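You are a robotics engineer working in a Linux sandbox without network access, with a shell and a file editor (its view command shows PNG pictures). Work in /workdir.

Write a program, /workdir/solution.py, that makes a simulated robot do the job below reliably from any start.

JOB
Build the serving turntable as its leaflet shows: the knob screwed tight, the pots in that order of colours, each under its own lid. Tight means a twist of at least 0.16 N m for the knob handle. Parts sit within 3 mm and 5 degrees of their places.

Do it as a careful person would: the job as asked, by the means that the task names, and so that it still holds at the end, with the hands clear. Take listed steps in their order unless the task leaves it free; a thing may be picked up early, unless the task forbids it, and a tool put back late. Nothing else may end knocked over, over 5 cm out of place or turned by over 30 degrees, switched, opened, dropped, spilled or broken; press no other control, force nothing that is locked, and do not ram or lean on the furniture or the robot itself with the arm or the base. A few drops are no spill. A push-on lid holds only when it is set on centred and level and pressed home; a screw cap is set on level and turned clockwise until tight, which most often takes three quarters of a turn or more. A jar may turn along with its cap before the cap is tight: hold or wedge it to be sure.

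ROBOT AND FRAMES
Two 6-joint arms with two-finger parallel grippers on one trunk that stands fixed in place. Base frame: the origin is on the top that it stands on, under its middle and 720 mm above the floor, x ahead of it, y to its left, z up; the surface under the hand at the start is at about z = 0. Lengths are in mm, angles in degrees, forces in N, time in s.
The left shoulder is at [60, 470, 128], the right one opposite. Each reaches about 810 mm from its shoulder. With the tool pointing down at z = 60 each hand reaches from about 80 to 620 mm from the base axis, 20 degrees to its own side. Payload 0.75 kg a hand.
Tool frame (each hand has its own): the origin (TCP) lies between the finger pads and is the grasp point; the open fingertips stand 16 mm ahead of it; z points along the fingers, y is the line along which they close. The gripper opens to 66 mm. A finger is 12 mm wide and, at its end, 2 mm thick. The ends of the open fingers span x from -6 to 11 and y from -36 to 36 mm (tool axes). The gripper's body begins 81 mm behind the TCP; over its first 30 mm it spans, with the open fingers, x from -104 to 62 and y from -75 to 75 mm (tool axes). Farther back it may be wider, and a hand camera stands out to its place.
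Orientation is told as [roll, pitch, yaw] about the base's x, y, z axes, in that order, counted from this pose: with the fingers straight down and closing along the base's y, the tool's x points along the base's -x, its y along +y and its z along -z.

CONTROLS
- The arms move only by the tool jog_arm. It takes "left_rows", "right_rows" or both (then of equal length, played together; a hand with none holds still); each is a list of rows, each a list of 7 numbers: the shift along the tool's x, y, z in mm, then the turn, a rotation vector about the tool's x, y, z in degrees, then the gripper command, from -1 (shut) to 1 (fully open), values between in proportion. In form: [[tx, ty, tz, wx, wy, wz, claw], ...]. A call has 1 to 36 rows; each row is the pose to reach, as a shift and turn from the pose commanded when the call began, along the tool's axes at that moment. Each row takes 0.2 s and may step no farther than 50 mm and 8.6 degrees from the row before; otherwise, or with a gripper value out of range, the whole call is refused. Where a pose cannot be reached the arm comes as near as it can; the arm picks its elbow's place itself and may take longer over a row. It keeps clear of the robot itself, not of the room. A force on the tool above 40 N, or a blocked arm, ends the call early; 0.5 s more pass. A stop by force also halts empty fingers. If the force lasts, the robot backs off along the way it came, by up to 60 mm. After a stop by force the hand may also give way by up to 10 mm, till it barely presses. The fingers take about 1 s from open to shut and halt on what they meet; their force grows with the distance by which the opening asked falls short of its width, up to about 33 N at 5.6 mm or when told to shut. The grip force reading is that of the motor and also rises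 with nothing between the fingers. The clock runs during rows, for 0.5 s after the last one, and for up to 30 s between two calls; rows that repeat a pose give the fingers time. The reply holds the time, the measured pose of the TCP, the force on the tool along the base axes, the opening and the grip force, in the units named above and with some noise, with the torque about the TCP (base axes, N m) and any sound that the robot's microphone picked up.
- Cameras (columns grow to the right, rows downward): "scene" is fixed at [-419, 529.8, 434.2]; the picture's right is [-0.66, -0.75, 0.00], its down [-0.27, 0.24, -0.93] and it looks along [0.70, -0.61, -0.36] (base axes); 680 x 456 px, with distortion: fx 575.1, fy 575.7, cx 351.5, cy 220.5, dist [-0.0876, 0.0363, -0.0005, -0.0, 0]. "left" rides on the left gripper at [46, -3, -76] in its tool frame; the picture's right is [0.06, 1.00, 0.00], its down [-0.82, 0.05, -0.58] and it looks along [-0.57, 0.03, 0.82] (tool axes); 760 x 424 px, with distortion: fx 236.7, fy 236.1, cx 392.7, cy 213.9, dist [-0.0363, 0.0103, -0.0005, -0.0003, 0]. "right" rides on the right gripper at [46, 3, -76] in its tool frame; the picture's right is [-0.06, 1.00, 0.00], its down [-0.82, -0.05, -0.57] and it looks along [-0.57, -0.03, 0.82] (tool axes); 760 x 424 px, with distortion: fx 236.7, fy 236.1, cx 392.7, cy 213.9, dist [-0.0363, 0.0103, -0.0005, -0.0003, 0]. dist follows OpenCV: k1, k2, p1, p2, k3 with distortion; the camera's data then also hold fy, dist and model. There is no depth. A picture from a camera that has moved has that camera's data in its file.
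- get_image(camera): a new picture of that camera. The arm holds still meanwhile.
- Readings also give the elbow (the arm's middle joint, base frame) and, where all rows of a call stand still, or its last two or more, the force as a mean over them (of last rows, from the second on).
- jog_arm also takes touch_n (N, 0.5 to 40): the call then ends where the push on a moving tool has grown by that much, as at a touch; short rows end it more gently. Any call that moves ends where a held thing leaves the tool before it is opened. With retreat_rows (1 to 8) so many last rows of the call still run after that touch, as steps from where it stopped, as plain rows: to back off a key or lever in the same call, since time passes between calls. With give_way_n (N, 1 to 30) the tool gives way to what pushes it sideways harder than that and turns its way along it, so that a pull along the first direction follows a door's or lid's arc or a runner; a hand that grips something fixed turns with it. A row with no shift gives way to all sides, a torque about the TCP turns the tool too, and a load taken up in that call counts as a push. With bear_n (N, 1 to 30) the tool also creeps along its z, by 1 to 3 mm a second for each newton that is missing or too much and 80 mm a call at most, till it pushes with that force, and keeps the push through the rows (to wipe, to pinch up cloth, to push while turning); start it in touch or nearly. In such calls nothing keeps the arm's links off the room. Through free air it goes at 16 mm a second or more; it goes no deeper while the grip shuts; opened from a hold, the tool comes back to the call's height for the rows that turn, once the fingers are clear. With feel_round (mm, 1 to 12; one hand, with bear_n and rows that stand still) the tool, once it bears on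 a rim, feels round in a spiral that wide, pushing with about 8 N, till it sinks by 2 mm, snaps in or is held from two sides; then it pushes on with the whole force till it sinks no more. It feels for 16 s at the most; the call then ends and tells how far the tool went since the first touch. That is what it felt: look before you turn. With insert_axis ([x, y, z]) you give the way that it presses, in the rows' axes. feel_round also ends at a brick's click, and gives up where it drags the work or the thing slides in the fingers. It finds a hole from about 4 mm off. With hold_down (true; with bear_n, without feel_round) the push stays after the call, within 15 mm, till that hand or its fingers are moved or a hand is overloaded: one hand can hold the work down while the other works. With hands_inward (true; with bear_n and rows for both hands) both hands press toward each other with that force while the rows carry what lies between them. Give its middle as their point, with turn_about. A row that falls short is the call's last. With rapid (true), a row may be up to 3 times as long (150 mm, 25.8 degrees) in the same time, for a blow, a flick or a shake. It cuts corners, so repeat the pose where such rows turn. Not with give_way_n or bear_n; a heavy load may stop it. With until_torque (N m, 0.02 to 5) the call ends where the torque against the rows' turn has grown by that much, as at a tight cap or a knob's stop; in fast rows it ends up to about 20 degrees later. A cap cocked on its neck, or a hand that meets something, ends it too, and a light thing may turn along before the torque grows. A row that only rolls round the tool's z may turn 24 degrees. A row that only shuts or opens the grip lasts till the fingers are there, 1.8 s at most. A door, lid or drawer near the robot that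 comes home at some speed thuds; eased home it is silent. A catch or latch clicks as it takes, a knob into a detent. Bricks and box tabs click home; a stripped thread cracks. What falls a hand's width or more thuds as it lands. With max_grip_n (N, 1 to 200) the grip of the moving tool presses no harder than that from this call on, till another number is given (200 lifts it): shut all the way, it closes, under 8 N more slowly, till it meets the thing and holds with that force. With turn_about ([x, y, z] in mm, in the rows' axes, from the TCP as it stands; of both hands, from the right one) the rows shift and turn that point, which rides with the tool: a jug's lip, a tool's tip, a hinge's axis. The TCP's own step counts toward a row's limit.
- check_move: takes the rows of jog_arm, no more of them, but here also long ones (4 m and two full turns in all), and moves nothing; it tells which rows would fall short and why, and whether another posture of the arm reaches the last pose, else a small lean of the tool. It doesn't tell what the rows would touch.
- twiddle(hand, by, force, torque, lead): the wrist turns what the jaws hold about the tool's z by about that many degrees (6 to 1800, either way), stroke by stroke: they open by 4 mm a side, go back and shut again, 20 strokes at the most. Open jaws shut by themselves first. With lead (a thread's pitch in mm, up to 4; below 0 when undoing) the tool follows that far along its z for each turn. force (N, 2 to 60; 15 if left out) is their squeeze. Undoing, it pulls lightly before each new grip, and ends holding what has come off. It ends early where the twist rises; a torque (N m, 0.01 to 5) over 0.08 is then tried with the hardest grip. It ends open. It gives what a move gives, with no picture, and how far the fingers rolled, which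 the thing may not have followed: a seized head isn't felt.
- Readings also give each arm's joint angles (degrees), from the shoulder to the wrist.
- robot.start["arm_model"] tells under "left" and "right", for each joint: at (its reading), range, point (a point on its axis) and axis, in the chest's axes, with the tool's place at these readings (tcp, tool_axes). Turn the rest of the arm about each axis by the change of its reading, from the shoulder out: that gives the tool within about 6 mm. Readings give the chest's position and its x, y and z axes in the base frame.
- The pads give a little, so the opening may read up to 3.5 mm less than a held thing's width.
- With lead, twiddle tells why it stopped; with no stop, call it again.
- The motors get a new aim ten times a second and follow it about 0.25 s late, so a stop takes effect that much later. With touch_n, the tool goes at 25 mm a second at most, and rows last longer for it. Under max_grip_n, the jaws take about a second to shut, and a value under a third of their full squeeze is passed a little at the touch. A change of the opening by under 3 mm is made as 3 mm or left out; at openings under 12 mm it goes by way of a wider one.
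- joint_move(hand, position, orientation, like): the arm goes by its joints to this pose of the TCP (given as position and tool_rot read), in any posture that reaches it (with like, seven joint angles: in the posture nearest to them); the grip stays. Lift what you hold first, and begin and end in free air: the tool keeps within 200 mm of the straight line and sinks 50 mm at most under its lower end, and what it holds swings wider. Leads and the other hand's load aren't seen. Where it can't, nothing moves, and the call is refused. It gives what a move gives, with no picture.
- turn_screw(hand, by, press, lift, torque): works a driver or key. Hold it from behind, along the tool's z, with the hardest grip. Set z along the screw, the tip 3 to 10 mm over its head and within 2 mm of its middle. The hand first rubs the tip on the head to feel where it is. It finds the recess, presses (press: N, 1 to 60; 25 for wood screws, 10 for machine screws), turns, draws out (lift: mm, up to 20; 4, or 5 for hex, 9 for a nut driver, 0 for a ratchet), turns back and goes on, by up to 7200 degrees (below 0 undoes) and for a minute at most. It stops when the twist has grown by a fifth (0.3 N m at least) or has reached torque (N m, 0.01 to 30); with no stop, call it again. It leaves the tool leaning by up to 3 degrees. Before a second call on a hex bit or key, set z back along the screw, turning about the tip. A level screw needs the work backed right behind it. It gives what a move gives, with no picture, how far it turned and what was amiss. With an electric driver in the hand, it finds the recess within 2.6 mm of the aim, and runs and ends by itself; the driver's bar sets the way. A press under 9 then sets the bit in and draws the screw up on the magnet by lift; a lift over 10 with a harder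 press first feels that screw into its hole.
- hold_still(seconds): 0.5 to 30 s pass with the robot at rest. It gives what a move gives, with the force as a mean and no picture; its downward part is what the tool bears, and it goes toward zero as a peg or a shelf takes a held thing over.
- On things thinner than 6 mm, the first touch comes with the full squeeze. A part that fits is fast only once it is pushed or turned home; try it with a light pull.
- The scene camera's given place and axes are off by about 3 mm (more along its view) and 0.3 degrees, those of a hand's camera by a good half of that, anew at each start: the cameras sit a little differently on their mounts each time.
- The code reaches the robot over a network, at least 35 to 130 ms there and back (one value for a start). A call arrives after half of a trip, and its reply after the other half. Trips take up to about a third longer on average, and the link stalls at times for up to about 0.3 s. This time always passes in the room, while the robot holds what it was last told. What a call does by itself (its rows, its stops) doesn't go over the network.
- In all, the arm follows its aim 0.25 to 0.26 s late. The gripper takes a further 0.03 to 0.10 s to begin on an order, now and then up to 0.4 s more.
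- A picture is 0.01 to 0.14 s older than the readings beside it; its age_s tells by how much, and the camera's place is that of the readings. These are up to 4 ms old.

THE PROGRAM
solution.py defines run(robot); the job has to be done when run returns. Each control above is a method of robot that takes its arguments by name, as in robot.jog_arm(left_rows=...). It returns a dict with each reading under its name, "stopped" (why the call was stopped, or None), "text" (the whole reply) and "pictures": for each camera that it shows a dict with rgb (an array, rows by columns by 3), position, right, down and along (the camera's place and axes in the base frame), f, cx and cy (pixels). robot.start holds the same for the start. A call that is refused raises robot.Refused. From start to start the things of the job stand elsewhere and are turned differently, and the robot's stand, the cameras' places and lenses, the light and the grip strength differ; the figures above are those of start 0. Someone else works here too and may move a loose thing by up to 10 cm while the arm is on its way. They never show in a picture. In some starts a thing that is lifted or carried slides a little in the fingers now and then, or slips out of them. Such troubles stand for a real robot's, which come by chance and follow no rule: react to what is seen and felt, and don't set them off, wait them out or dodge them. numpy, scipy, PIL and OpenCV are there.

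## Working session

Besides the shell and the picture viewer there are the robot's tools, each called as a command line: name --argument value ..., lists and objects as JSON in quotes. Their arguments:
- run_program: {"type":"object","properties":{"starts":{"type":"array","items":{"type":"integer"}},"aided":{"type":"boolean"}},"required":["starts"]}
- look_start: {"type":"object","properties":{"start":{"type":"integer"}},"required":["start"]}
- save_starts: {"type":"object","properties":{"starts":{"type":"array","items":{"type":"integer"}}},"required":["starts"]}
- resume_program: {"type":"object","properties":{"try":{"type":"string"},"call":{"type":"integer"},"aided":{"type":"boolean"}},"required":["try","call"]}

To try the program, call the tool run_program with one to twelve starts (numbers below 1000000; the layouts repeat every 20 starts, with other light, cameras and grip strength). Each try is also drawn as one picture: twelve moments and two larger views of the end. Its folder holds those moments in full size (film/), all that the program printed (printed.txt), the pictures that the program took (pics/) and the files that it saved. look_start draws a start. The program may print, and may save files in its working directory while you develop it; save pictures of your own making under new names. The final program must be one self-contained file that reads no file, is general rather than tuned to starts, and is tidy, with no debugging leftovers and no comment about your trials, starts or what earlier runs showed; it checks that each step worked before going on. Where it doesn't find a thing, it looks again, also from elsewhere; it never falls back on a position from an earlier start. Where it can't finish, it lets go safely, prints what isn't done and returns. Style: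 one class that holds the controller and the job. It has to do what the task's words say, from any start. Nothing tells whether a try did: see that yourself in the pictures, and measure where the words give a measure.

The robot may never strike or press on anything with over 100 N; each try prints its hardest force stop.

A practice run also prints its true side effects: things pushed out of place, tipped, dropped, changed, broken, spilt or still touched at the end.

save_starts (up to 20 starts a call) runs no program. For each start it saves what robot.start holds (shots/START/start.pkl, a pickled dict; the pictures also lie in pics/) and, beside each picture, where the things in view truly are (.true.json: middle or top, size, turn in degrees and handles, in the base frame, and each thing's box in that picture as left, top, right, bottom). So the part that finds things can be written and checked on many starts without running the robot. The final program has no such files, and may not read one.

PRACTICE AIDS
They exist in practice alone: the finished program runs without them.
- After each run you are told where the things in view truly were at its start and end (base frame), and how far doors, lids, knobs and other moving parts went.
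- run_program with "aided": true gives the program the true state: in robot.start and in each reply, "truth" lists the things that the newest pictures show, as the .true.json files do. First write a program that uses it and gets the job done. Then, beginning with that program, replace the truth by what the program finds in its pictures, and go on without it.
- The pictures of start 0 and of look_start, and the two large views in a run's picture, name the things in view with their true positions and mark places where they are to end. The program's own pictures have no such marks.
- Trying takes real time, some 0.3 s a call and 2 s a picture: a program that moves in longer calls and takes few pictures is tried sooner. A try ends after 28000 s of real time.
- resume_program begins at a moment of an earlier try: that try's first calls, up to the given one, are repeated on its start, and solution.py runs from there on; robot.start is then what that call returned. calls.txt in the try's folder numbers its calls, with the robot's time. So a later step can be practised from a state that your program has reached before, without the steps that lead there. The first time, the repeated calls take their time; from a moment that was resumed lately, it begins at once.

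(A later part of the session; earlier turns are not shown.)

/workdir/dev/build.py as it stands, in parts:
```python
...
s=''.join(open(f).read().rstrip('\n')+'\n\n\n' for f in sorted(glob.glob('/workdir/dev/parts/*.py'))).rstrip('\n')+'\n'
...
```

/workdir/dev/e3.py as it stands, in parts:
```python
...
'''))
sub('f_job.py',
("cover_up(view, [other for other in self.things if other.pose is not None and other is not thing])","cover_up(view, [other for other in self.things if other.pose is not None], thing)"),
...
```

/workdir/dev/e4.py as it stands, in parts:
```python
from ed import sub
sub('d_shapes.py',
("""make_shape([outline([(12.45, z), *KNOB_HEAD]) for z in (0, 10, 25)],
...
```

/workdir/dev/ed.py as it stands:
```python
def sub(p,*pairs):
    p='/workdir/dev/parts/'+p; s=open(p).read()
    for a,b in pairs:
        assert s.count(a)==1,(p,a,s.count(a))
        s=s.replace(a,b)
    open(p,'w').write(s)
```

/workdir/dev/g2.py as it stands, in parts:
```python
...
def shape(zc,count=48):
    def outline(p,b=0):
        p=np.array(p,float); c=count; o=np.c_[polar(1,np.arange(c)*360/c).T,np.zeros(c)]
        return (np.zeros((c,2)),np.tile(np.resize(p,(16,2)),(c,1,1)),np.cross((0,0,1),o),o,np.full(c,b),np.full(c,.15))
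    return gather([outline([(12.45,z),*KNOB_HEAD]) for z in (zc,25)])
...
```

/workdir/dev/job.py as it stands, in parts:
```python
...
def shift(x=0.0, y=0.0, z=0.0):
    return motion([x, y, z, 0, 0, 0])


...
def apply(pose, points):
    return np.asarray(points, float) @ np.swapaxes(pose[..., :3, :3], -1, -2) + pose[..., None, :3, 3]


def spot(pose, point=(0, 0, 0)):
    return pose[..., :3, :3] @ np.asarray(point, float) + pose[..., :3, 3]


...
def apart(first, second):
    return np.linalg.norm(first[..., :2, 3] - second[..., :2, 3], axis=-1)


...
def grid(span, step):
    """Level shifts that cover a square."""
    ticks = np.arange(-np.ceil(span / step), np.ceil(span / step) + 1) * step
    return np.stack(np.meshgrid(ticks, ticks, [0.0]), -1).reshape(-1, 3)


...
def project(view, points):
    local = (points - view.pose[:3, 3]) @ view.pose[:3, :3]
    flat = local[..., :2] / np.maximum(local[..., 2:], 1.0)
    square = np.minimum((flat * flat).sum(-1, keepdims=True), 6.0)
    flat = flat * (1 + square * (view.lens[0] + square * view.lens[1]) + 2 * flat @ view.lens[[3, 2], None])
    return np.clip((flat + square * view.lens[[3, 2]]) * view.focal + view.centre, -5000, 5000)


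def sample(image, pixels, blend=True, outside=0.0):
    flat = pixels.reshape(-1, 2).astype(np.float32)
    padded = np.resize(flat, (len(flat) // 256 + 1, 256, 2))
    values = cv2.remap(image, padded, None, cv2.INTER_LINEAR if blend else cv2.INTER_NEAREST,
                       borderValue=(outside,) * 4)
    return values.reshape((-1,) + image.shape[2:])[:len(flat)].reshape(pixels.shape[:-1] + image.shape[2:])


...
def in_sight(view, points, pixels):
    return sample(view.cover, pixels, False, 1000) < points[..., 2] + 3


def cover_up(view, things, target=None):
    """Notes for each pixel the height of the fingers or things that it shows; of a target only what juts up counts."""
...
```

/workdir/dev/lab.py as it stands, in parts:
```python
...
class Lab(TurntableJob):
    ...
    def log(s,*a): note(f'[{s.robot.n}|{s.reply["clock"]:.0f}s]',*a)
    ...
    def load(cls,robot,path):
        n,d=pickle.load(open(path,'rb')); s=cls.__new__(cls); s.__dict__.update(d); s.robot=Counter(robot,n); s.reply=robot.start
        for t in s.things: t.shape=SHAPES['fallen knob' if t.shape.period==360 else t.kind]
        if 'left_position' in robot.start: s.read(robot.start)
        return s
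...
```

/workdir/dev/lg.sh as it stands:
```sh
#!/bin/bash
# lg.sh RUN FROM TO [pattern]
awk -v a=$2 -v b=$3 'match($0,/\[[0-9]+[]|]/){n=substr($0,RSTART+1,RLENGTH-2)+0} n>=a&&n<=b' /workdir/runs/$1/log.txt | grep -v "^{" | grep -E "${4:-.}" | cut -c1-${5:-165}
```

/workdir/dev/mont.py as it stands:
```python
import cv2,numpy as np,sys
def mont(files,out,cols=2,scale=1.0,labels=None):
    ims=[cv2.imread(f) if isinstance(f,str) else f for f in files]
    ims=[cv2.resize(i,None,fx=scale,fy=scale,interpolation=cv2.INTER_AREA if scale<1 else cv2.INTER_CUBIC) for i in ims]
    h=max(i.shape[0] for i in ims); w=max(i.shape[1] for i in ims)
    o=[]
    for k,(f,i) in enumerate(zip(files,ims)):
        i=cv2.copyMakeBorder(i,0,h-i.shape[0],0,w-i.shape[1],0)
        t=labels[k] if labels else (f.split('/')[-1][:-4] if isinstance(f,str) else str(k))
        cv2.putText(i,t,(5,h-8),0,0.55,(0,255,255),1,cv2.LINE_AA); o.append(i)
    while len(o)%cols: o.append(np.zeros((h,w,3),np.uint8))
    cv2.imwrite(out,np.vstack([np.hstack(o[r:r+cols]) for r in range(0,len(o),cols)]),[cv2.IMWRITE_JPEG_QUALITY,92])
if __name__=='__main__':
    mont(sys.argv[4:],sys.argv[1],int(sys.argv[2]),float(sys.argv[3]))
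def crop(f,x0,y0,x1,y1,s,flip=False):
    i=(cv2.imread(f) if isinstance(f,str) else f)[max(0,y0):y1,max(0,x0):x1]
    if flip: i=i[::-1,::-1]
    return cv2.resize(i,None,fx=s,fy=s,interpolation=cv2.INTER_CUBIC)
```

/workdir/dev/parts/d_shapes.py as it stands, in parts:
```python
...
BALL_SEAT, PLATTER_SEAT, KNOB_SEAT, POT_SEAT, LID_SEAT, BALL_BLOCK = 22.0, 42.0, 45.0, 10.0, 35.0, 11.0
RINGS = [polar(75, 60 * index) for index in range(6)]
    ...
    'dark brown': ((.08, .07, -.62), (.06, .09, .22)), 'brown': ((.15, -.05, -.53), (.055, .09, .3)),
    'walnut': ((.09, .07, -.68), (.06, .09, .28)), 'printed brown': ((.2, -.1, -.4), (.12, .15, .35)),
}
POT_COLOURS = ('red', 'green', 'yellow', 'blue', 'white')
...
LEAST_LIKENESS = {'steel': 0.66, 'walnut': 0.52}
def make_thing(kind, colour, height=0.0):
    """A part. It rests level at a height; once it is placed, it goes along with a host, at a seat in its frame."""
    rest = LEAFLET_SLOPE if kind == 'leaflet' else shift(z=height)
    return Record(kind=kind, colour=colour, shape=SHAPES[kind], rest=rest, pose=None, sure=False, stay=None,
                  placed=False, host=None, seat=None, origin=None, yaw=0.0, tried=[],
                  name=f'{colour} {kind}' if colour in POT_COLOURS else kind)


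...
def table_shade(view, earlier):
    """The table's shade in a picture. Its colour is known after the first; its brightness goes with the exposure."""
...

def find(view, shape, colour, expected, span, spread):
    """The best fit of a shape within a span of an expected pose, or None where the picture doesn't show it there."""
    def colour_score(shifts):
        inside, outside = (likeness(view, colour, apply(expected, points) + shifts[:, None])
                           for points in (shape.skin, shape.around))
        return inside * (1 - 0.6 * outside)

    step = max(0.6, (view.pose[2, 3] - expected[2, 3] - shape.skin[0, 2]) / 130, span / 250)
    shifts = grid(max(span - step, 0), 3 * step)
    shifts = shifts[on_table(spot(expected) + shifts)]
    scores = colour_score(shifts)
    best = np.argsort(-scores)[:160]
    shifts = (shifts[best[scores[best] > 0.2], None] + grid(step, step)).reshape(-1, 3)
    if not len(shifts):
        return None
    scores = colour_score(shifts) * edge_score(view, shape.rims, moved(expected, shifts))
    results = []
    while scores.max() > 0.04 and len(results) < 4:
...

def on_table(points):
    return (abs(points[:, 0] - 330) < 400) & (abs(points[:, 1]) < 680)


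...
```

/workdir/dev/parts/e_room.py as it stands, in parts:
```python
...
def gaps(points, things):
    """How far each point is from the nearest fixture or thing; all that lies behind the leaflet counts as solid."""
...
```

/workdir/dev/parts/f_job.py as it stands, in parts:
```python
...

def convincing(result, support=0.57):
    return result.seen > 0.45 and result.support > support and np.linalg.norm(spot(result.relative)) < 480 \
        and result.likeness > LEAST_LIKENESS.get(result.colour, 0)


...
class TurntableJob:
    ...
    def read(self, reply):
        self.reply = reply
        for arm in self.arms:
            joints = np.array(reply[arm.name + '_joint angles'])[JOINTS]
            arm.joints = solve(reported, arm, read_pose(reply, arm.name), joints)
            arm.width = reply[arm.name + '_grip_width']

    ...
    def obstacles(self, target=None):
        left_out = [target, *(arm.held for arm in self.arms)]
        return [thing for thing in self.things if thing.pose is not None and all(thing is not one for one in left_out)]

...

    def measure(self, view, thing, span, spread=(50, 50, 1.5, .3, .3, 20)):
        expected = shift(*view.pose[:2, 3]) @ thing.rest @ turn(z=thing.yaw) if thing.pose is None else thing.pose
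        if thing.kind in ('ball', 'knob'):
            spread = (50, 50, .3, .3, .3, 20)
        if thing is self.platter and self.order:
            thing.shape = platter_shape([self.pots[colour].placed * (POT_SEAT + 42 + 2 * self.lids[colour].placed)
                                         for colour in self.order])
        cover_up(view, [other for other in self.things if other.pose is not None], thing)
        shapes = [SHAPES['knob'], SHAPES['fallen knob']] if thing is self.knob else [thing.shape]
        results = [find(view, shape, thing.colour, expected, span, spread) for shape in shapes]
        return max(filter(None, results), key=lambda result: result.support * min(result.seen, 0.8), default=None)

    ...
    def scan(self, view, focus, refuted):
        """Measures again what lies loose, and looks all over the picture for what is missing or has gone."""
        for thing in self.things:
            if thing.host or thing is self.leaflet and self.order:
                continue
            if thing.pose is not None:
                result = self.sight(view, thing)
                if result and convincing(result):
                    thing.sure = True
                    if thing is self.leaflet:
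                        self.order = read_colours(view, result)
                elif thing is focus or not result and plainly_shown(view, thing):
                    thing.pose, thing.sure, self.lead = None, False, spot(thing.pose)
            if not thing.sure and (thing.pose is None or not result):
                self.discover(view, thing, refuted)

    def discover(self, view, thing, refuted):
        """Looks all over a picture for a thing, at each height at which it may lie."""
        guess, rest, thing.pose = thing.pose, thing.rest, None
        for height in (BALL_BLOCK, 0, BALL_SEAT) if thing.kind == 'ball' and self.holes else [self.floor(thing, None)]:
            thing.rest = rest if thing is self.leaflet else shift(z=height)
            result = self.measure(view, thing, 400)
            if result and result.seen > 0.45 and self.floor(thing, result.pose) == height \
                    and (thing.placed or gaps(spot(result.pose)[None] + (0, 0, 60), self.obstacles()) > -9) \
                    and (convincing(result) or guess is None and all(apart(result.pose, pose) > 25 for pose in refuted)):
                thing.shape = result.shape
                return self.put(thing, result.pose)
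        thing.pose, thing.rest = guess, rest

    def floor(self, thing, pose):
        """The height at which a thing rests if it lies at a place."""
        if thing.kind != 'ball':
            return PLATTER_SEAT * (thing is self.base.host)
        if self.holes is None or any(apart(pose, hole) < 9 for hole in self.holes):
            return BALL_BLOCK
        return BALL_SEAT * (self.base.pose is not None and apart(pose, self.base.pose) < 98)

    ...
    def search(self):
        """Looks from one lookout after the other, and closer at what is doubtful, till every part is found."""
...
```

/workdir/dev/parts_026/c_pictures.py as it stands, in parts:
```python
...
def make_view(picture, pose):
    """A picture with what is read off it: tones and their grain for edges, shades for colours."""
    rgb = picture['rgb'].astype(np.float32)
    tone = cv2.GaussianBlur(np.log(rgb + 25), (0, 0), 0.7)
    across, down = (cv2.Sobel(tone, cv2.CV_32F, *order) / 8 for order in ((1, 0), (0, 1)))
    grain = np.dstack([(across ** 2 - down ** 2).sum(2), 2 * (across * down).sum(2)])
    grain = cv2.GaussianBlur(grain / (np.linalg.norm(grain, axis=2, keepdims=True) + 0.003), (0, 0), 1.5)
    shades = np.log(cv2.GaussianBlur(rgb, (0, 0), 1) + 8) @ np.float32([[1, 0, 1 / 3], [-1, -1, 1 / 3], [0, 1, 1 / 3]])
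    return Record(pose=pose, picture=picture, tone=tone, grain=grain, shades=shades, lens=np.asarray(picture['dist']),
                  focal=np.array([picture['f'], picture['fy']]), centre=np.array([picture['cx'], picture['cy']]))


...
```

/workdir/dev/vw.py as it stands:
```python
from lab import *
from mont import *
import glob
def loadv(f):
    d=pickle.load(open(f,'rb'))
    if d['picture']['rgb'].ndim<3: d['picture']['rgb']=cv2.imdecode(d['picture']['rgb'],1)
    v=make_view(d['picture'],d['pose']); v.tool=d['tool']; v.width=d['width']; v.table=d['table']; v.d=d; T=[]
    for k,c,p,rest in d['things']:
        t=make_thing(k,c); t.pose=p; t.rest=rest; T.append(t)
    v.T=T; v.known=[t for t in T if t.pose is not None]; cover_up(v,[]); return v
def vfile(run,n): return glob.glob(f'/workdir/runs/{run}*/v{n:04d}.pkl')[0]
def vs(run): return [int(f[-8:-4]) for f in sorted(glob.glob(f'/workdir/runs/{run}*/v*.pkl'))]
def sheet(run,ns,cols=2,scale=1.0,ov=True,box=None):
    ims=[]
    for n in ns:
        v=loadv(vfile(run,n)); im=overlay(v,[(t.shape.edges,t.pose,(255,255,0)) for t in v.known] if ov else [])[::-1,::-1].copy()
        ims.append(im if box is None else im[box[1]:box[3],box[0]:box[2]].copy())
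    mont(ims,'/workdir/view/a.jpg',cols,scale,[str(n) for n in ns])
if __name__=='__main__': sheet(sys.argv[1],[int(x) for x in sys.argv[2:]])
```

```bash
cd /workdir/dev && python - <<'E'
import json,glob
d=json.load(open('../shots/1000/pics/000_right.true.json')); print(json.dumps(d)[:1500])
from mont import *
fs=[f'../shots/{n}/pics/000_right.png' for n in [27]+list(range(1000,1040))+list(range(1041,1060))]
mont(fs,'/workdir/view/a.jpg',6,0.33,[f.split('/')[2] for f in fs])
E
```

```text
{"time_s": 0.0, "things": [{"name": "turntable base", "centre": [356.0, -89.0, 50.0], "size": [200.0, 200.0, 99.0], "yaw": -83.0, "tilt": 0, "foot_top_z": [0.0, 99.0], "box": [536, 2, 690, 156]}, {"name": "steel ball", "centre": [147.0, 332.0, 21.0], "size": [20.0, 20.0, 20.0], "yaw": -87.0, "tilt": 0, "foot_top_z": [11.0, 31.0]}, {"name": "steel ball", "centre": [150.0, 280.0, 21.0], "size": [20.0, 20.0, 20.0], "yaw": -87.0, "tilt": 0, "foot_top_z": [11.0, 31.0]}, {"name": "steel ball", "centre": [153.0, 228.0, 21.0], "size": [20.0, 20.0, 20.0], "yaw": -87.0, "tilt": 0, "foot_top_z": [11.0, 31.0]}, {"name": "steel ball", "centre": [156.0, 176.0, 21.0], "size": [20.0, 20.0, 20.0], "yaw": -87.0, "tilt": 0, "foot_top_z": [11.0, 31.0]}, {"name": "steel ball", "centre": [159.0, 124.0, 21.0], "size": [20.0, 20.0, 20.0], "yaw": -87.0, "tilt": 0, "foot_top_z": [11.0, 31.0]}, {"name": "steel ball", "centre": [162.0, 72.0, 21.0], "size": [20.0, 20.0, 20.0], "yaw": -87.0, "tilt": 0, "foot_top_z": [11.0, 31.0]}, {"name": "platter", "centre": [353.0, 186.0, 22.0], "size": [227.0, 229.0, 44.0], "yaw": -89.0, "tilt": 0, "foot_top_z": [0.0, 44.0], "box": [694, -10, 796, 139]}, {"name": "relish pot", "centre": [394.0, -267.0, 21.0], "size": [56.0, 56.0, 42.0], "yaw": -108.0, "tilt": 0, "foot_top_z":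 [0.0, 42.0], "box": [471, 111, 516, 154]}, {"name": "pot lid", "centre": [119.0, -331.0, 16.0], "size": [56.0, 56.0, 31.0], "yaw": -123.0, "tilt": 0, "foot_top_z": [0.0, 31.0]}, {"name": "relish 
```

View /workdir/view/a.jpg

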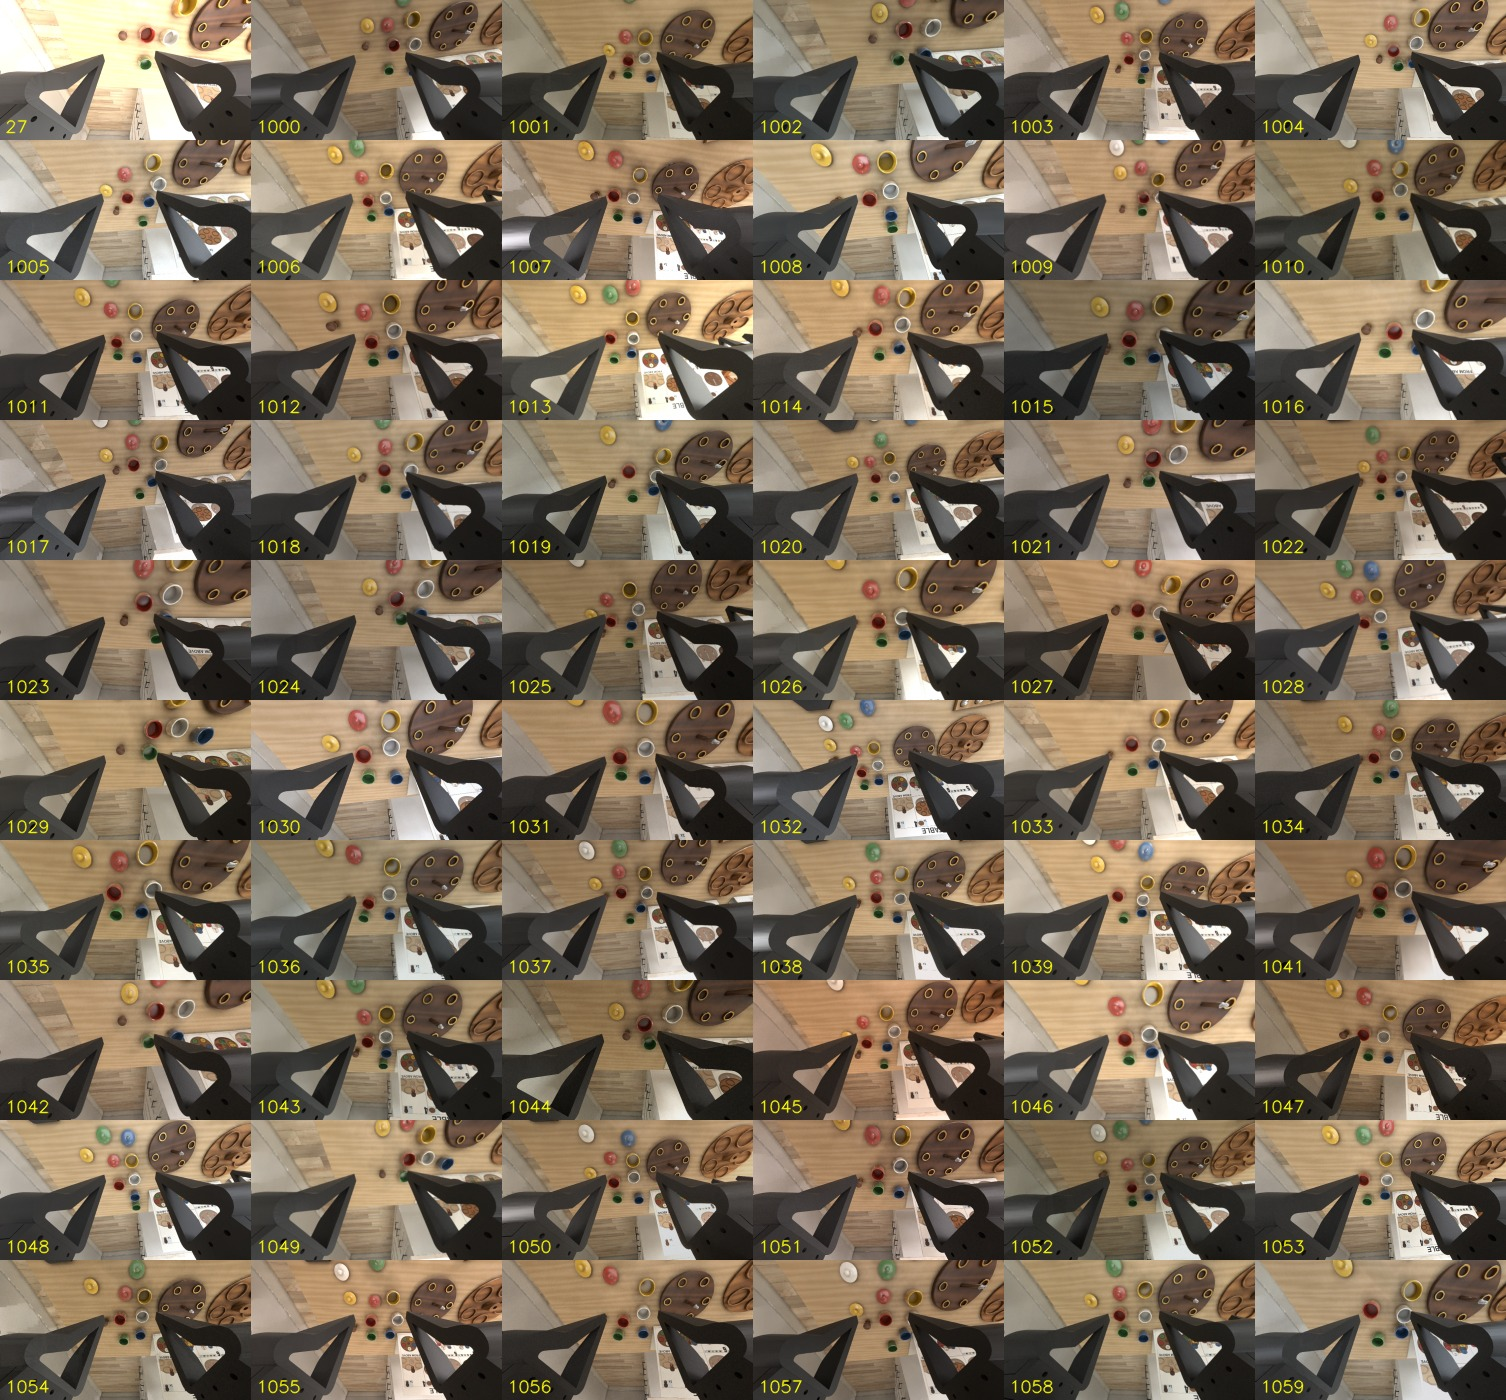

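```bash
cd /workdir/dev && cat > t21.py <<'E'
from vw import *
np.set_printoptions(precision=2,suppress=True)
import glob
rows=[]
for d in sorted(glob.glob('/workdir/runs/02[1-9]_*')):
    run=d.split('/')[-1]; ns=vs(run)
    if not ns or ns[0]>20: continue
    for hand in ('left','right'):
        K=[];B=[];S=[];W=[];cl=[];tab=None;un=[]
        for n in [n for n in ns if n<140]:
            f=vfile(run,n); dd=pickle.load(open(f,'rb'))
            if dd['arm']!=hand: continue
            v=loadv(f)
            if tab is None:
                tab=v.table
            pts=grid(300,10)+(*v.pose[:2,3],0); px=project(v,pts); cover_up(v,v.known); ok=in_sight(v,pts,px)&(abs(pts[:,0]-280)<190)&(abs(pts[:,1])<420)
            rgb=sample(v.picture['rgb'].astype(np.float32),px)[ok]; sh=sample(v.shades,px)[ok]
            if len(rgb)<10: continue
            cl.append((rgb.max(1)>250).mean())
            u=(rgb.max(1)<250)&(abs(sh-v.table)<(.25,.12,.4)).all(1)
            if u.sum()>5: un.append(np.median(sh[u],0))
            for t in v.known:
                L={'knob':K,'base':B,'ball':S}.get(t.kind, W if t.name=='white lid' else None)
                if L is None: continue
                cover_up(v,v.known,t); p=apply(t.pose,t.shape.skin); q=project(v,p); s=in_sight(v,p,q)
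                if s.mean()>.6: L.append(np.median(sample(v.shades,q)[s],0)-v.table)
        m=lambda L: np.median(L,0) if len(L) else '      --        '
        print(run[:11].ljust(11),hand[0],'tab',tab,'clip %.2f'%np.mean(cl),'un',m(un),'base',m(B),'knob',m(K),'ball',m(S))
E
python t21.py
```

```text
021_start2  l tab [ 0.21 -0.35  4.96] clip 0.00 un [ 0.21 -0.35  4.94] base [ 0.12  0.04 -0.73] knob [ 0.11  0.05 -0.62] ball [-0.15  0.25  0.25]
021_start2  r tab [ 0.17 -0.32  4.82] clip 0.00 un [ 0.17 -0.32  4.87] base [ 0.08  0.09 -0.63] knob [ 0.14  0.02 -0.64] ball [-0.15  0.24  0.23]
021_start4  l tab [ 0.19 -0.31  4.83] clip 0.00 un [ 0.2  -0.32  4.73] base [ 0.08  0.06 -0.61] knob [ 0.1   0.06 -0.5 ] ball [-0.15  0.24  0.26]
021_start4  r tab [ 0.19 -0.31  4.84] clip 0.00 un [ 0.18 -0.3   4.82] base [ 0.06  0.1  -0.58] knob [ 0.11  0.04 -0.5 ] ball [-0.15  0.25  0.35]
022_start6  l tab [ 0.22 -0.31  5.01] clip 0.00 un [ 0.22 -0.31  5.05] base [ 0.11  0.06 -0.66] knob [ 0.11 -0.   -0.56] ball [-0.13  0.22  0.05]
022_start6  r tab [ 0.2  -0.3   5.06] clip 0.01 un [ 0.2  -0.29  5.12] base [ 0.07  0.08 -0.61] knob [ 0.15  0.01 -0.62] ball [-0.14  0.22  0.14]
022_start7  l tab [ 0.13 -0.23  5.14] clip 0.00 un [ 0.13 -0.23  5.1 ] base [ 0.1   0.07 -0.66] knob [ 0.13  0.02 -0.67] ball [-0.13  0.2   0.06]
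022_start7  r tab [ 0.18 -0.23  5.  ] clip 0.00 un [ 0.18 -0.23  4.96] base [ 0.07  0.08 -0.62] knob [ 0.14  0.03 -0.6 ] ball [-0.14  0.21  0.12]
022_start8  l tab [ 0.24 -0.23  5.27] clip 0.04 un [ 0.24 -0.24  5.2 ] base [ 0.12  0.03 -0.66] knob [ 0.14  0.01 -0.68] ball [-0.13  0.2   0.03]
022_start8  r tab [ 0.2  -0.24  5.24] clip 0.00 un [ 0.2  -0.24  5.17] base [ 0.09  0.07 -0.61] knob [ 0.17 -0.01 -0.62] ball [-0.13  0.19  0.04]
022_start9  l tab [ 0.12 -0.25  5.02] clip 0.00 un [ 0.12 -0.25  4.92] base [ 0.1   0.07 -0.63] knob [ 0.11  0.04 -0.59] ball [-0.13  0.22  0.15]
022_start9  r tab [ 0.12 -0.27  4.92] clip 0.00 un [ 0.12 -0.27  4.99] base [ 0.07  0.09 -0.61] knob [ 0.13  0.03 -0.6 ] ball [-0.14  0.21  0.09]
026_start10 l tab [ 0.2  -0.31  4.77] clip 0.00 un [ 0.2  -0.31  4.83] base [ 0.08  0.08 -0.63] knob [ 0.12 -0.01 -0.72] ball [-0.15  0.22  0.1 ]
026_start10 r tab [ 0.23 -0.31  4.87] clip 0.00 un [ 0.23 -0.31  4.79] base [ 0.07  0.1  -0.64] knob [ 0.14  0.   -0.55] ball [-0.14  0.22  0.26]
026_start6  l tab [ 0.22 -0.31  4.94] clip 0.00 un [ 0.22 -0.3   5.09] base [ 0.11  0.06 -0.65] knob [ 0.11  0.02 -0.53] ball [-0.14  0.22  0.06]
026_start6  r tab [ 0.2  -0.29  5.11] clip 0.00 un [ 0.2  -0.29  5.12] base [ 0.08  0.08 -0.61] knob [ 0.15  0.02 -0.62] ball [-0.14  0.22  0.16]
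026_start7  l tab [ 0.13 -0.23  5.08] clip 0.00 un [ 0.13 -0.22  5.14] base [ 0.1   0.06 -0.66] knob [ 0.14  0.02 -0.6 ] ball [-0.13  0.2   0.1 ]
026_start7  r tab [ 0.18 -0.23  4.98] clip 0.00 un [ 0.18 -0.23  4.97] base [ 0.07  0.08 -0.63] knob [ 0.13  0.03 -0.6 ] ball [-0.14  0.21  0.17]
026_start9  l tab [ 0.12 -0.25  4.94] clip 0.00 un [ 0.12 -0.25  4.97] base [ 0.1   0.07 -0.66] knob [ 0.12  0.03 -0.58] ball [-0.14  0.23  0.21]
026_start9  r tab [ 0.12 -0.27  5.08] clip 0.00 un [ 0.12 -0.27  5.  ] base [ 0.07  0.09 -0.6 ] knob [ 0.14  0.02 -0.6 ] ball [-0.14  0.22  0.1 ]
027_start11 l tab [ 0.2  -0.25  4.84] clip 0.00 un [ 0.2  -0.25  4.84] base [ 0.09  0.07 -0.64] knob [ 0.1   0.05 -0.52] ball [-0.15  0.22  0.15]
027_start11 r tab [ 0.17 -0.25  4.93] clip 0.00 un [ 0.17 -0.24  4.91] base [ 0.05  0.1  -0.6 ] knob [ 0.1   0.03 -0.55] ball [-0.14  0.21  0.19]
027_start12 l tab [ 0.16 -0.24  4.81] clip 0.00 un [ 0.15 -0.24  4.99] base [ 0.08  0.07 -0.65] knob [ 0.04  0.1  -0.48] ball [-0.15  0.22  0.15]
027_start12 r tab [ 0.25 -0.35  4.97] clip 0.00 un [ 0.25 -0.34  5.  ] base [ 0.07  0.09 -0.61] knob [-0.    0.12 -0.17] ball [-0.14  0.22  0.18]
027_start13 l tab [ 0.14 -0.28  4.95] clip 0.00 un [ 0.14 -0.28  5.02] base [ 0.1   0.06 -0.68] knob [ 0.06  0.06 -0.51] ball [-0.14  0.22  0.14]
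027_start13 r tab [ 0.19 -0.3   4.99] clip 0.00 un [ 0.19 -0.3   4.95] base [ 0.07  0.09 -0.62] knob [ 0.14  0.02 -0.57] ball [-0.14  0.24  0.29]
027_start14 l tab [ 0.2  -0.29  4.95] clip 0.00 un [ 0.2  -0.29  4.96] base [ 0.1   0.06 -0.68] knob [ 0.13  0.01 -0.63] ball [-0.14  0.22  0.14]
027_start14 r tab [ 0.17 -0.26  4.97] clip 0.00 un [ 0.17 -0.26  4.93] base [ 0.07  0.09 -0.6 ] knob [ 0.14  0.03 -0.6 ] ball [-0.14  0.23  0.27]
029_start15 l tab [ 0.17 -0.2   5.01] clip 0.00 un [ 0.17 -0.2   5.07] base [ 0.1   0.07 -0.66] knob [ 0.14  0.01 -0.68] ball [-0.13  0.19  0.03]
029_start15 r tab [ 0.13 -0.19  5.1 ] clip 0.00 un [ 0.12 -0.18  5.04] base [ 0.07  0.08 -0.63] knob [ 0.14  0.03 -0.64] ball [-0.13  0.19  0.23]
029_start16 l tab [ 0.23 -0.3   5.17] clip 0.09 un [ 0.23 -0.29  5.21] base [ 0.11  0.04 -0.68] knob [ 0.16 -0.01 -0.65] ball [-0.14  0.22  0.08]
029_start16 r tab [ 0.16 -0.26  5.04] clip 0.00 un [ 0.16 -0.26  5.02] base [ 0.07  0.08 -0.6 ] knob [ 0.15  0.02 -0.61] ball [-0.13  0.21  0.2 ]
029_start17 l tab [ 0.19 -0.32  4.98] clip 0.00 un [ 0.19 -0.32  4.99] base [ 0.1   0.06 -0.66] knob [ 0.14  0.04 -0.68] ball [-0.13  0.22  0.14]
029_start17 r tab [ 0.2  -0.32  5.02] clip 0.00 un [ 0.2  -0.32  4.99] base [ 0.07  0.09 -0.61] knob [ 0.15  0.02 -0.65] ball [-0.13  0.21  0.09]
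029_start18 l tab [ 0.23 -0.3   4.95] clip 0.00 un [ 0.23 -0.29  4.92] base [ 0.09  0.07 -0.66] knob       --         ball [-0.15  0.24  0.26]
029_start18 r tab [ 0.2  -0.28  5.09] clip 0.01 un [ 0.19 -0.27  5.06] base [ 0.06  0.11 -0.52] knob [ 0.13  0.03 -0.48] ball [-0.15  0.24  0.27]
029_start27 l tab [ 0.18 -0.27  5.  ] clip 0.00 un [ 0.18 -0.27  5.1 ] base [ 0.09  0.06 -0.63] knob [-0.12  0.17 -0.17] ball [-0.14  0.21  0.15]
029_start27 r tab [ 0.05 -0.25  5.45] clip 0.76 un [ 0.19 -0.26  5.27] base [ 0.2   0.09 -0.53] knob [ 0.02  0.17 -0.4 ] ball [-0.04  0.23  0.11]
029_start31 l tab [ 0.16 -0.27  4.95] clip 0.00 un [ 0.16 -0.26  5.  ] base [ 0.11  0.06 -0.66] knob [ 0.14  0.03 -0.58] ball [-0.12  0.21  0.03]
029_start31 r tab [ 0.17 -0.24  5.08] clip 0.00 un [ 0.16 -0.24  5.03] base [ 0.08  0.08 -0.63] knob [ 0.15  0.01 -0.56] ball [-0.13  0.21  0.07]
```

```bash
cd /workdir/dev && cp -r parts parts_029 && ./lg.sh 029_start16 55 145 "look|ball|SETB|searched" 130 | grep -v "none" | awk '{$1="";print}' | cut -c1-110 | head -120
```

```text
 look left [269.6 72. 229.1]
 FIND ball [ 143.1 -242.8 11. ] seen 0.79 sup 0.56 like 0.45 tilt 0.0
 FIND ball [ 141.6 -242.4 11. ] seen 0.83 sup 0.53 like 0.40 tilt 0.0
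 FIND ball [ 143.3 -243. 11. ] seen 0.79 sup 0.56 like 0.45 tilt 0.0
 FIND ball [ 141.7 -242.6 11. ] seen 0.79 sup 0.51 like 0.40 tilt 0.0
 FIND ball [ 143. -242.9 11. ] seen 0.79 sup 0.51 like 0.42 tilt 0.0
 FIND ball [ 143.3 -243. 11. ] seen 0.79 sup 0.56 like 0.45 tilt 0.0
 look left [411.2 240.7 229.6]
 look left [282.2 302.4 239.7]
 FIND ball [592.4 484.1 11. ] seen 1.00 sup 0.72 like 0.60 tilt 0.0
 FIND ball [592.4 484.1 11. ] seen 1.00 sup 0.72 like 0.60 tilt 0.0
 FIND ball [592.4 484.1 11. ] seen 1.00 sup 0.72 like 0.60 tilt 0.0
 FIND ball [592.4 484.2 11. ] seen 1.00 sup 0.68 like 0.60 tilt 0.0
 FIND ball [592.7 484.2 11. ] seen 1.00 sup 0.68 like 0.60 tilt 0.0
 FIND ball [592.4 484.1 11. ] seen 1.00 sup 0.72 like 0.60 tilt 0.0
 look left [139. 208. 271.6]
 see ball [122.7 216.6 11. ] seen 1.00 sup 0.76 like 0.83 tilt 0.0 d=[-3. 0.5 -0. ]
 see ball [ 96.6 117.8 11. ] seen 1.00 sup 0.68 like 0.84 tilt 0.0 d=[-0.1 2.3 0. ]
 see ball [152. 315.3 11. ] seen 1.00 sup 0.79 like 0.85 tilt 0.0 d=[-3.4 -1.6 -0. ]
 see ball [108.7 167.4 11. ] seen 1.00 sup 0.72 like 0.84 tilt 0.0 d=[-2.2 1.5 -0. ]
 see ball [82.6 68. 11. ] seen 1.00 sup 0.68 like 0.84 tilt 0.0 d=[0.7 2.7 0. ]
 see ball [ 150.5 -252.7 11. ] seen 0.62 sup 0.51 like 0.66 tilt 0.0 d=[ 7.2 -9.7 0. ]
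 look right [ 150.7 -251.8 172.2]
 see ball [125.3 215. 11. ] seen 0.88 sup 0.81 like 0.77 tilt 0.0 d=[ 2.5 -1.7 -0. ]
 see ball [153.3 318.5 11. ] seen 1.00 sup 0.72 like 0.76 tilt 0.0 d=[ 1.3 3.3 -0. ]
 see ball [112.3 167. 11. ] seen 0.92 sup 0.82 like 0.68 tilt 0.0 d=[ 3.6 -0.3 -0. ]
 look right [ 170.1 -100.9 219.5]
 see ball [ 95.6 114.7 11. ] seen 1.00 sup 0.79 like 0.86 tilt 0.0 d=[-1. -3.1 0. ]
 see ball [79.8 64.5 11. ] seen 1.00 sup 0.76 like 0.81 tilt 0.0 d=[-2.7 -3.4 0. ]
 look right [ 229.4 -428. 260.6]
 look right [ 388.1 -400.1 220.6]
 look right [ 369.7 -130.6 211.2]
 look right [ 171. -300.1 160.8]
 look right [ 339.6 -332.8 159.3]
 FIND ball [ 635.8 -141.4 11. ] seen 1.00 sup 0.57 like 0.57 tilt 0.0
 look right [ 501.5 -215.1 170.7]
 look left [171.3 97.1 222.6]
 see ball [ 96.3 116.2 11. ] seen 0.75 sup 0.68 like 0.83 tilt 0.0 d=[-0.3 -1.6 0. ]
 see ball [109.5 164.4 11. ] seen 0.42 sup 0.80 like 0.64 tilt 0.0 d=[ 0.8 -3. -0. ]
 see ball [81. 68. 11.] seen 1.00 sup 0.72 like 0.84 tilt 0.0 d=[-1.5 0.1 0. ]
 FIND ball [502.3 485.7 11. ] seen 0.88 sup 0.51 like 0.56 tilt 0.0
 look left [502. 487.8 169.7]
 FIND ball [518.6 455.8 11. ] seen 1.00 sup 0.64 like 0.66 tilt 0.0
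 look left [456.9 456.8 170.8]
 see ball [519.5 453.3 11. ] seen 1.00 sup 0.68 like 0.55 tilt 0.0 d=[ 0.9 -2.5 -0. ]
 FIND ball [576.6 511.5 11. ] seen 1.00 sup 0.76 like 0.58 tilt 0.0
 look left [230.2 431.1 259.9]
 see ball [153.9 317.5 11. ] seen 0.67 sup 0.76 like 0.85 tilt 0.0 d=[2. 2.2 0. ]
 FIND ball [522.8 458.1 11. ] seen 1.00 sup 0.72 like 0.54 tilt 0.0
 look left [390.9 400. 220.9]
 FIND ball [577. 468.5 11. ] seen 1.00 sup 0.72 like 0.60 tilt 0.0
 look left [368.8 128.9 209.4]
 look left [169.1 298.7 158.5]
 see ball [125.9 218.1 11. ] seen 1.00 sup 0.68 like 0.86 tilt 0.0 d=[3.2 1.4 0. ]
 see ball [ 97.5 117.8 11. ] seen 1.00 sup 0.64 like 0.83 tilt 0.0 d=[1.2 1.6 0. ]
 see ball [152.4 316.8 11. ] seen 1.00 sup 0.79 like 0.83 tilt 0.0 d=[ 0.5 1.6 -0. ]
 see ball [110.8 169.1 11. ] seen 1.00 sup 0.60 like 0.84 tilt 0.0 d=[ 1.3 4.7 -0. ]
 see ball [81.8 68.2 11. ] seen 1.00 sup 0.79 like 0.79 tilt 0.0 d=[0.7 0.2 0. ]
 FIND ball [138.4 267.4 11. ] seen 1.00 sup 0.79 like 0.84 tilt 0.0
 look left [138.9 268.2 171.9]
 see ball [124.5 217.7 11. ] seen 1.00 sup 0.72 like 0.87 tilt 0.0 d=[-1.5 -0.4 0. ]
 see ball [ 97.2 118. 11. ] seen 0.54 sup 0.71 like 0.79 tilt 0.0 d=[-0.3 0.2 -0. ]
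 see ball [152. 315.9 11. ] seen 1.00 sup 0.79 like 0.82 tilt 0.0 d=[-0.4 -0.9 -0. ]
 see ball [109. 166.9 11. ] seen 1.00 sup 0.64 like 0.85 tilt 0.0 d=[-1.8 -2.1 -0. ]
 see ball [137.6 267. 11. ] seen 1.00 sup 0.79 like 0.85 tilt 0.0 d=[-0.8 -0.5 -0. ]
 searched in 78 calls
 look right [83.3 69.2 69.8]
 see ball [81.2 66.1 11. ] seen 1.00 sup 0.64 like 0.86 tilt 0.0 d=[ 0.1 -1.9 -0. ]
 see ball [ 95.8 115.9 10.9] seen 1.00 sup 0.79 like 0.87 tilt 0.0 d=[-1.7 -1.9 -0.1]
 see ball [110.6 164.5 11. ] seen 1.00 sup 0.87 like 0.82 tilt 0.0 d=[ 1.5 -2.4 -0. ]
 shut on ball lean 0 j6 17 in tool [ 3.1 -0.9 11.5]
 look right [432.7 -42.9 88.1]
 insert ball at [433.6 -40.2 49.6] err [0.1 1. 6.1] rot [-0.1 0.1 -0. ] w 18.2 F [-0.7, -0.4, 1.2] T [-0.07, 0
 look right [434.2 -39.2 78.7]
 see ball [431.1 -43.7 22.1] seen 1.00 sup 0.83 like 0.85 tilt 0.0 d=[-0.3 -1.1 0.1]
 look right [ 93.6 116.2 69.5]
 see ball [ 94.9 114.1 11. ] seen 1.00 sup 0.76 like 0.83 tilt 0.0 d=[-0.9 -1.8 -0. ]
 see ball [125.4 214.9 11. ] seen 1.00 sup 0.83 like 0.78 tilt 0.0 d=[ 0.9 -2.8 0. ]
 see ball [110.4 164.5 11. ] seen 1.00 sup 0.72 like 0.86 tilt 0.0 d=[-0.1 0.1 0. ]
 shut on ball lean 10 j6 -3 in tool [ 4.1 0.6 12.4]
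 look right [362.9 -72.7 98.3]
 insert ball at [365.7 -72.2 50.8] err [1.2 0.5 5.9] rot [ 0.1 -0.1 -0. ] w 18.2 F [0.9, 1.2, 2.2] T [-0.12, 0
```

```bash
cd /workdir/dev && python - <<'E'
from ed import sub
sub('c_pictures.py',
("""    return Record(pose=pose, picture=picture,""","""    # Where red is overexposed, it is reckoned from how yellow the pixel is.
    red = np.minimum(-0.7 * shades[..., 1], 0.2)
    shades[..., 0] = np.where(rgb[..., 0] > 250, np.maximum(shades[..., 0], red), shades[..., 0])
    return Record(pose=pose, picture=picture,"""))
sub('d_shapes.py',
("'walnut': ((.09, .07, -.68), (.06, .09, .28))","'walnut': ((.13, .03, -.62), (.06, .09, .28))"),
("""def find(view, shape, colour, expected, span, spread):
    \"\"\"The best fit of a shape within a span of an expected pose, or None where the picture doesn't show it there.\"\"\"
""","""def find(view, shape, colour, expected, span, spread, others):
    \"\"\"The best fit of a shape within a span of an expected pose and clear of other things, or None.\"\"\"
"""),
("shifts = shifts[on_table(spot(expected) + shifts)]","shifts = shifts[vacant(spot(expected) + shifts, others)]"),
("""def on_table(points):
    return (abs(points[:, 0] - 330) < 400) & (abs(points[:, 1]) < 680)
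""","""def vacant(points, things):
    \"\"\"Which points lie on the table where none of the things stands.\"\"\"
    return (abs(points[:, 0] - 330) < 400) & (abs(points[:, 1]) < 680) & (gaps(points + (0, 0, 10), things) > 8)
"""))
sub('f_job.py',
("def measure(self, view, thing, span, spread=(50, 50, 1.5, .3, .3, 20)):","def measure(self, view, thing, span, spread=(50, 50, 1.5, .3, .3, 20), others=()):"),
("find(view, shape, thing.colour, expected, span, spread) for","find(view, shape, thing.colour, expected, span, spread, others) for"),
("""            if not thing.sure and (thing.pose is None or not result):
""","""            if not thing.sure:
"""),
("""        guess, rest, thing.pose = thing.pose, thing.rest, None
""","""        guess, rest, thing.pose = thing.pose, thing.rest, None
        others = [other for other in self.obstacles() if other.sure and not other.host]
"""),
("""            result = self.measure(view, thing, 400)
            if result and result.seen > 0.45 and self.floor(thing, result.pose) == height \\
                    and (thing.placed or gaps(spot(result.pose)[None] + (0, 0, 60), self.obstacles()) > -9) \\
""","""            result = self.measure(view, thing, 400, others=others)
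            if result and likely(result) and self.floor(thing, result.pose) == height \\
"""),
("""def convincing(result, support=0.57):
    return result.seen > 0.45 and result.support > support and np.linalg.norm(spot(result.relative)) < 480 \\
        and result.likeness > LEAST_LIKENESS.get(result.colour, 0)
""","""def likely(result):
    return result.seen > 0.45 and result.likeness > LEAST_LIKENESS.get(result.colour, 0)


def convincing(result, support=0.57):
    return likely(result) and result.support > support and np.linalg.norm(spot(result.relative)) < 480
"""))
E
python build.py
cat > t22.py <<'E'
# offline replay of the first search on saved views
from vw import *
import re,job
from multiprocessing import Pool
class R(TurntableJob):
    def __init__(s,T):
        s.__dict__.update(leaflet=make_thing('leaflet','printed brown'),base=make_thing('base','dark brown'),balls=[make_thing('ball','steel',BALL_BLOCK) for _ in RINGS],platter=make_thing('platter','brown'),knob=make_thing('knob','walnut'),pots={c:make_thing('pot',c) for c in POT_COLOURS},lids={c:make_thing('lid',c) for c in POT_COLOURS},order=None,holes=None,lead=None,arms=[],stays=[],log=[])
        s.things=[s.base,s.leaflet,s.platter,*s.pots.values(),*s.lids.values(),s.knob,*s.balls]
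        s.base.pose=T[0].pose; s.base.sure=True
    def record(s,*a): pass
    def measure(s,view,thing,span,*a,**k):
        r=super().measure(view,thing,span,*a,**k)
        if r and thing.kind in('knob','ball'): s.log.append((view.n,thing.kind,span,spot(r.pose),r.seen,r.support,r.likeness))
        return r
def one(run):
    L=open(f'/workdir/runs/{run}/log.txt').read()
    m=re.search(r'\[(\d+)\|\d+s\] searched in (\d+)',L)
    if not m: return run,None
    end=int(m[1]); beg=end-int(m[2]); ns=[n for n in vs(run) if beg<n<=end]; J=None; tab={}; out=[]
    first={}
    for n in vs(run):
        if n>beg: break
        v=loadv(vfile(run,n)); tab[v.d['arm']]=table_shade(v,tab.get(v.d['arm']))
    done=None
    for k,n in enumerate(ns):
        v=loadv(vfile(run,n)); v.n=n; J=J or R(v.T); tab[v.d['arm']]=v.table=table_shade(v,tab.get(v.d['arm']))
        J.scan(v,None,[])
        if done is None and all(t.sure for t in J.things) and J.order: done=k+1
    ref=loadv(vfile(run,[n for n in vs(run) if n>end][0])).T
    bad=[]
    for t in J.things:
        if t.pose is None: bad.append(t.name+' missing'); continue
        d=min(apart(t.pose,u.pose) for u in ref if u.name==t.name)
        if d>9 or not t.sure: bad.append(f'{t.name} {spot(t.pose)[:2]} d {d:.0f} sure {t.sure}')
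    st={}
    for n,kind,span,p,seen,sup,like in J.log:
        true=min(apart(shift(*p),u.pose) for u in J.things if u.kind==kind and u.pose is not None)<14 if any(u.kind==kind and u.pose is not None for u in J.things) else False
        if seen>.45: st.setdefault((kind,true),[]).append(like)
    return run,f'looks {len(ns)} done {done} {bad} '+' '.join(f'{k[0]}{"+-"[not k[1]]}:{min(x):.2f}/{np.median(x):.2f}/{max(x):.2f}' for k,x in sorted(st.items()))
if __name__=='__main__':
    runs=[d.split('/')[-1] for d in sorted(glob.glob('/workdir/runs/02[1-9]_*'))]
    with Pool(4) as p:
        for run,o in p.imap(one,runs):
            if o: print(run,o,flush=True)
E
nproc; time OMP_NUM_THREADS=1 python t22.py
```

```text
2
021_start2 looks 14 done 14 [] ball-:0.25/0.58/0.67 ball+:0.51/0.84/0.88 knob+:0.70/0.71/0.73
021_start4 looks 19 done 11 [] ball-:0.57/0.62/0.69 ball+:0.78/0.85/0.88 knob+:0.67/0.70/0.75
022_start6 looks 12 done None ['ball [ 89.6 162.6] d 0 sure False'] ball+:0.71/0.82/0.88 knob+:0.57/0.72/0.75
022_start7 looks 16 done 15 [] ball-:0.43/0.54/0.65 ball+:0.76/0.87/0.88 knob+:0.68/0.71/0.75
022_start8 looks 11 done 11 [] ball-:0.33/0.39/0.62 ball+:0.70/0.82/0.88 knob+:0.68/0.70/0.72
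022_start9 looks 11 done 11 [] ball+:0.79/0.85/0.88 knob+:0.39/0.66/0.73multiprocessing.pool.RemoteTraceback: 
"""
Traceback (most recent call last):
  File "/workdir/dev/t22.py", line 16, in one
    L=open(f'/workdir/runs/{run}/log.txt').read()
      ~~~~^^^^^^^^^^^^^^^^^^^^^^^^^^^^^^^^
FileNotFoundError: [Errno 2] No such file or directory: '/workdir/runs/023_start8/log.txt'
"""

The above exception was the direct cause of the following exception:

Traceback (most recent call last):
  File "/workdir/dev/t22.py", line 43, in <module>
    for run,o in p.imap(one,runs):
                 ~~~~~~^^^^^^^^^^
FileNotFoundError: [Errno 2] No such file or directory: '/workdir/runs/023_start8/log.txt'

real	0m54.888s
user	1m43.410s
sys	0m0.881s
```

```bash
cd /workdir/dev && sed -i "s#'/workdir/runs/02\[1-9\]_\*'#'/workdir/runs/02[679]_*'#; s/Pool(4)/Pool(2)/" t22.py && time OMP_NUM_THREADS=1 python t22.py
```

```text
026_start10 looks 10 done 10 [] ball-:0.57/0.57/0.57 ball+:0.73/0.83/0.87 knob+:0.66/0.71/0.75
026_start6 looks 17 done 13 [] ball-:0.35/0.36/0.46 ball+:0.52/0.84/0.88 knob+:0.56/0.72/0.75
026_start9 looks 11 done 11 [] ball-:0.76/0.76/0.76 ball+:0.79/0.85/0.88 knob+:0.66/0.71/0.73
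027_start11 looks 10 done 10 [] ball-:0.50/0.51/0.53 ball+:0.80/0.86/0.88 knob+:0.57/0.71/0.73
027_start12 looks 10 done None ['ball [169.7 252.4] d 2 sure False'] ball-:0.58/0.58/0.58 ball+:0.77/0.86/0.88 knob-:0.37/0.54/0.59 knob+:0.71/0.73/0.75
027_start13 looks 10 done 10 [] ball-:0.56/0.56/0.57 ball+:0.79/0.86/0.88 knob+:0.70/0.72/0.73
027_start14 looks 11 done 11 [] ball-:0.64/0.65/0.65 ball+:0.54/0.84/0.88 knob+:0.70/0.72/0.74
029_start15 looks 11 done 11 [] ball-:0.57/0.57/0.57 ball+:0.53/0.85/0.88 knob+:0.65/0.72/0.74
029_start16 looks 24 done 23 [] ball-:0.40/0.45/0.67 ball+:0.57/0.83/0.87 knob+:0.32/0.72/0.76
029_start17 looks 8 done 8 [] ball-:0.57/0.57/0.57 ball+:0.77/0.84/0.88 knob+:0.70/0.70/0.71
029_start18 looks 9 done 9 [] ball+:0.53/0.84/0.88 knob+:0.72/0.74/0.74
029_start27 looks 12 done 12 ['knob [ 404.8 -349.8] d 174 sure True'] ball-:0.46/0.61/0.65 ball+:0.82/0.87/0.88 knob+:0.70/0.72/0.74
029_start31 looks 10 done 10 [] ball-:0.59/0.59/0.61 ball+:0.80/0.83/0.87 knob+:0.63/0.71/0.75
real	1m11.454s
user	2m16.096s
sys	0m0.849s
```

```bash
cd /workdir/dev && ./lg.sh 029_start16 55 145 "look" 130 | head -12; python - <<'E'
from vw import *
ns=[n for n in vs('029_start16') if 70<n<92]; print(ns)
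sheet('029_start16',ns[1:5],2,1.0)
E
```

```text
[59|73s] look left [269.6  72.  229.1]
[62|77s] look left [411.2 240.7 229.6]
[65|80s] look left [282.2 302.4 239.7]
[68|83s] look left [139.  208.  271.6]
[73|91s] look right [ 150.7 -251.8  172.2]
[76|95s] look right [ 170.1 -100.9  219.5]
[79|100s] look right [ 229.4 -428.   260.6]
[82|103s] look right [ 388.1 -400.1  220.6]
[85|106s] look right [ 369.7 -130.6  211.2]
[88|110s] look right [ 171.  -300.1  160.8]
[91|114s] look right [ 339.6 -332.8  159.3]
[94|118s] look right [ 501.5 -215.1  170.7]
[73, 76, 79, 82, 85, 88, 91]
```

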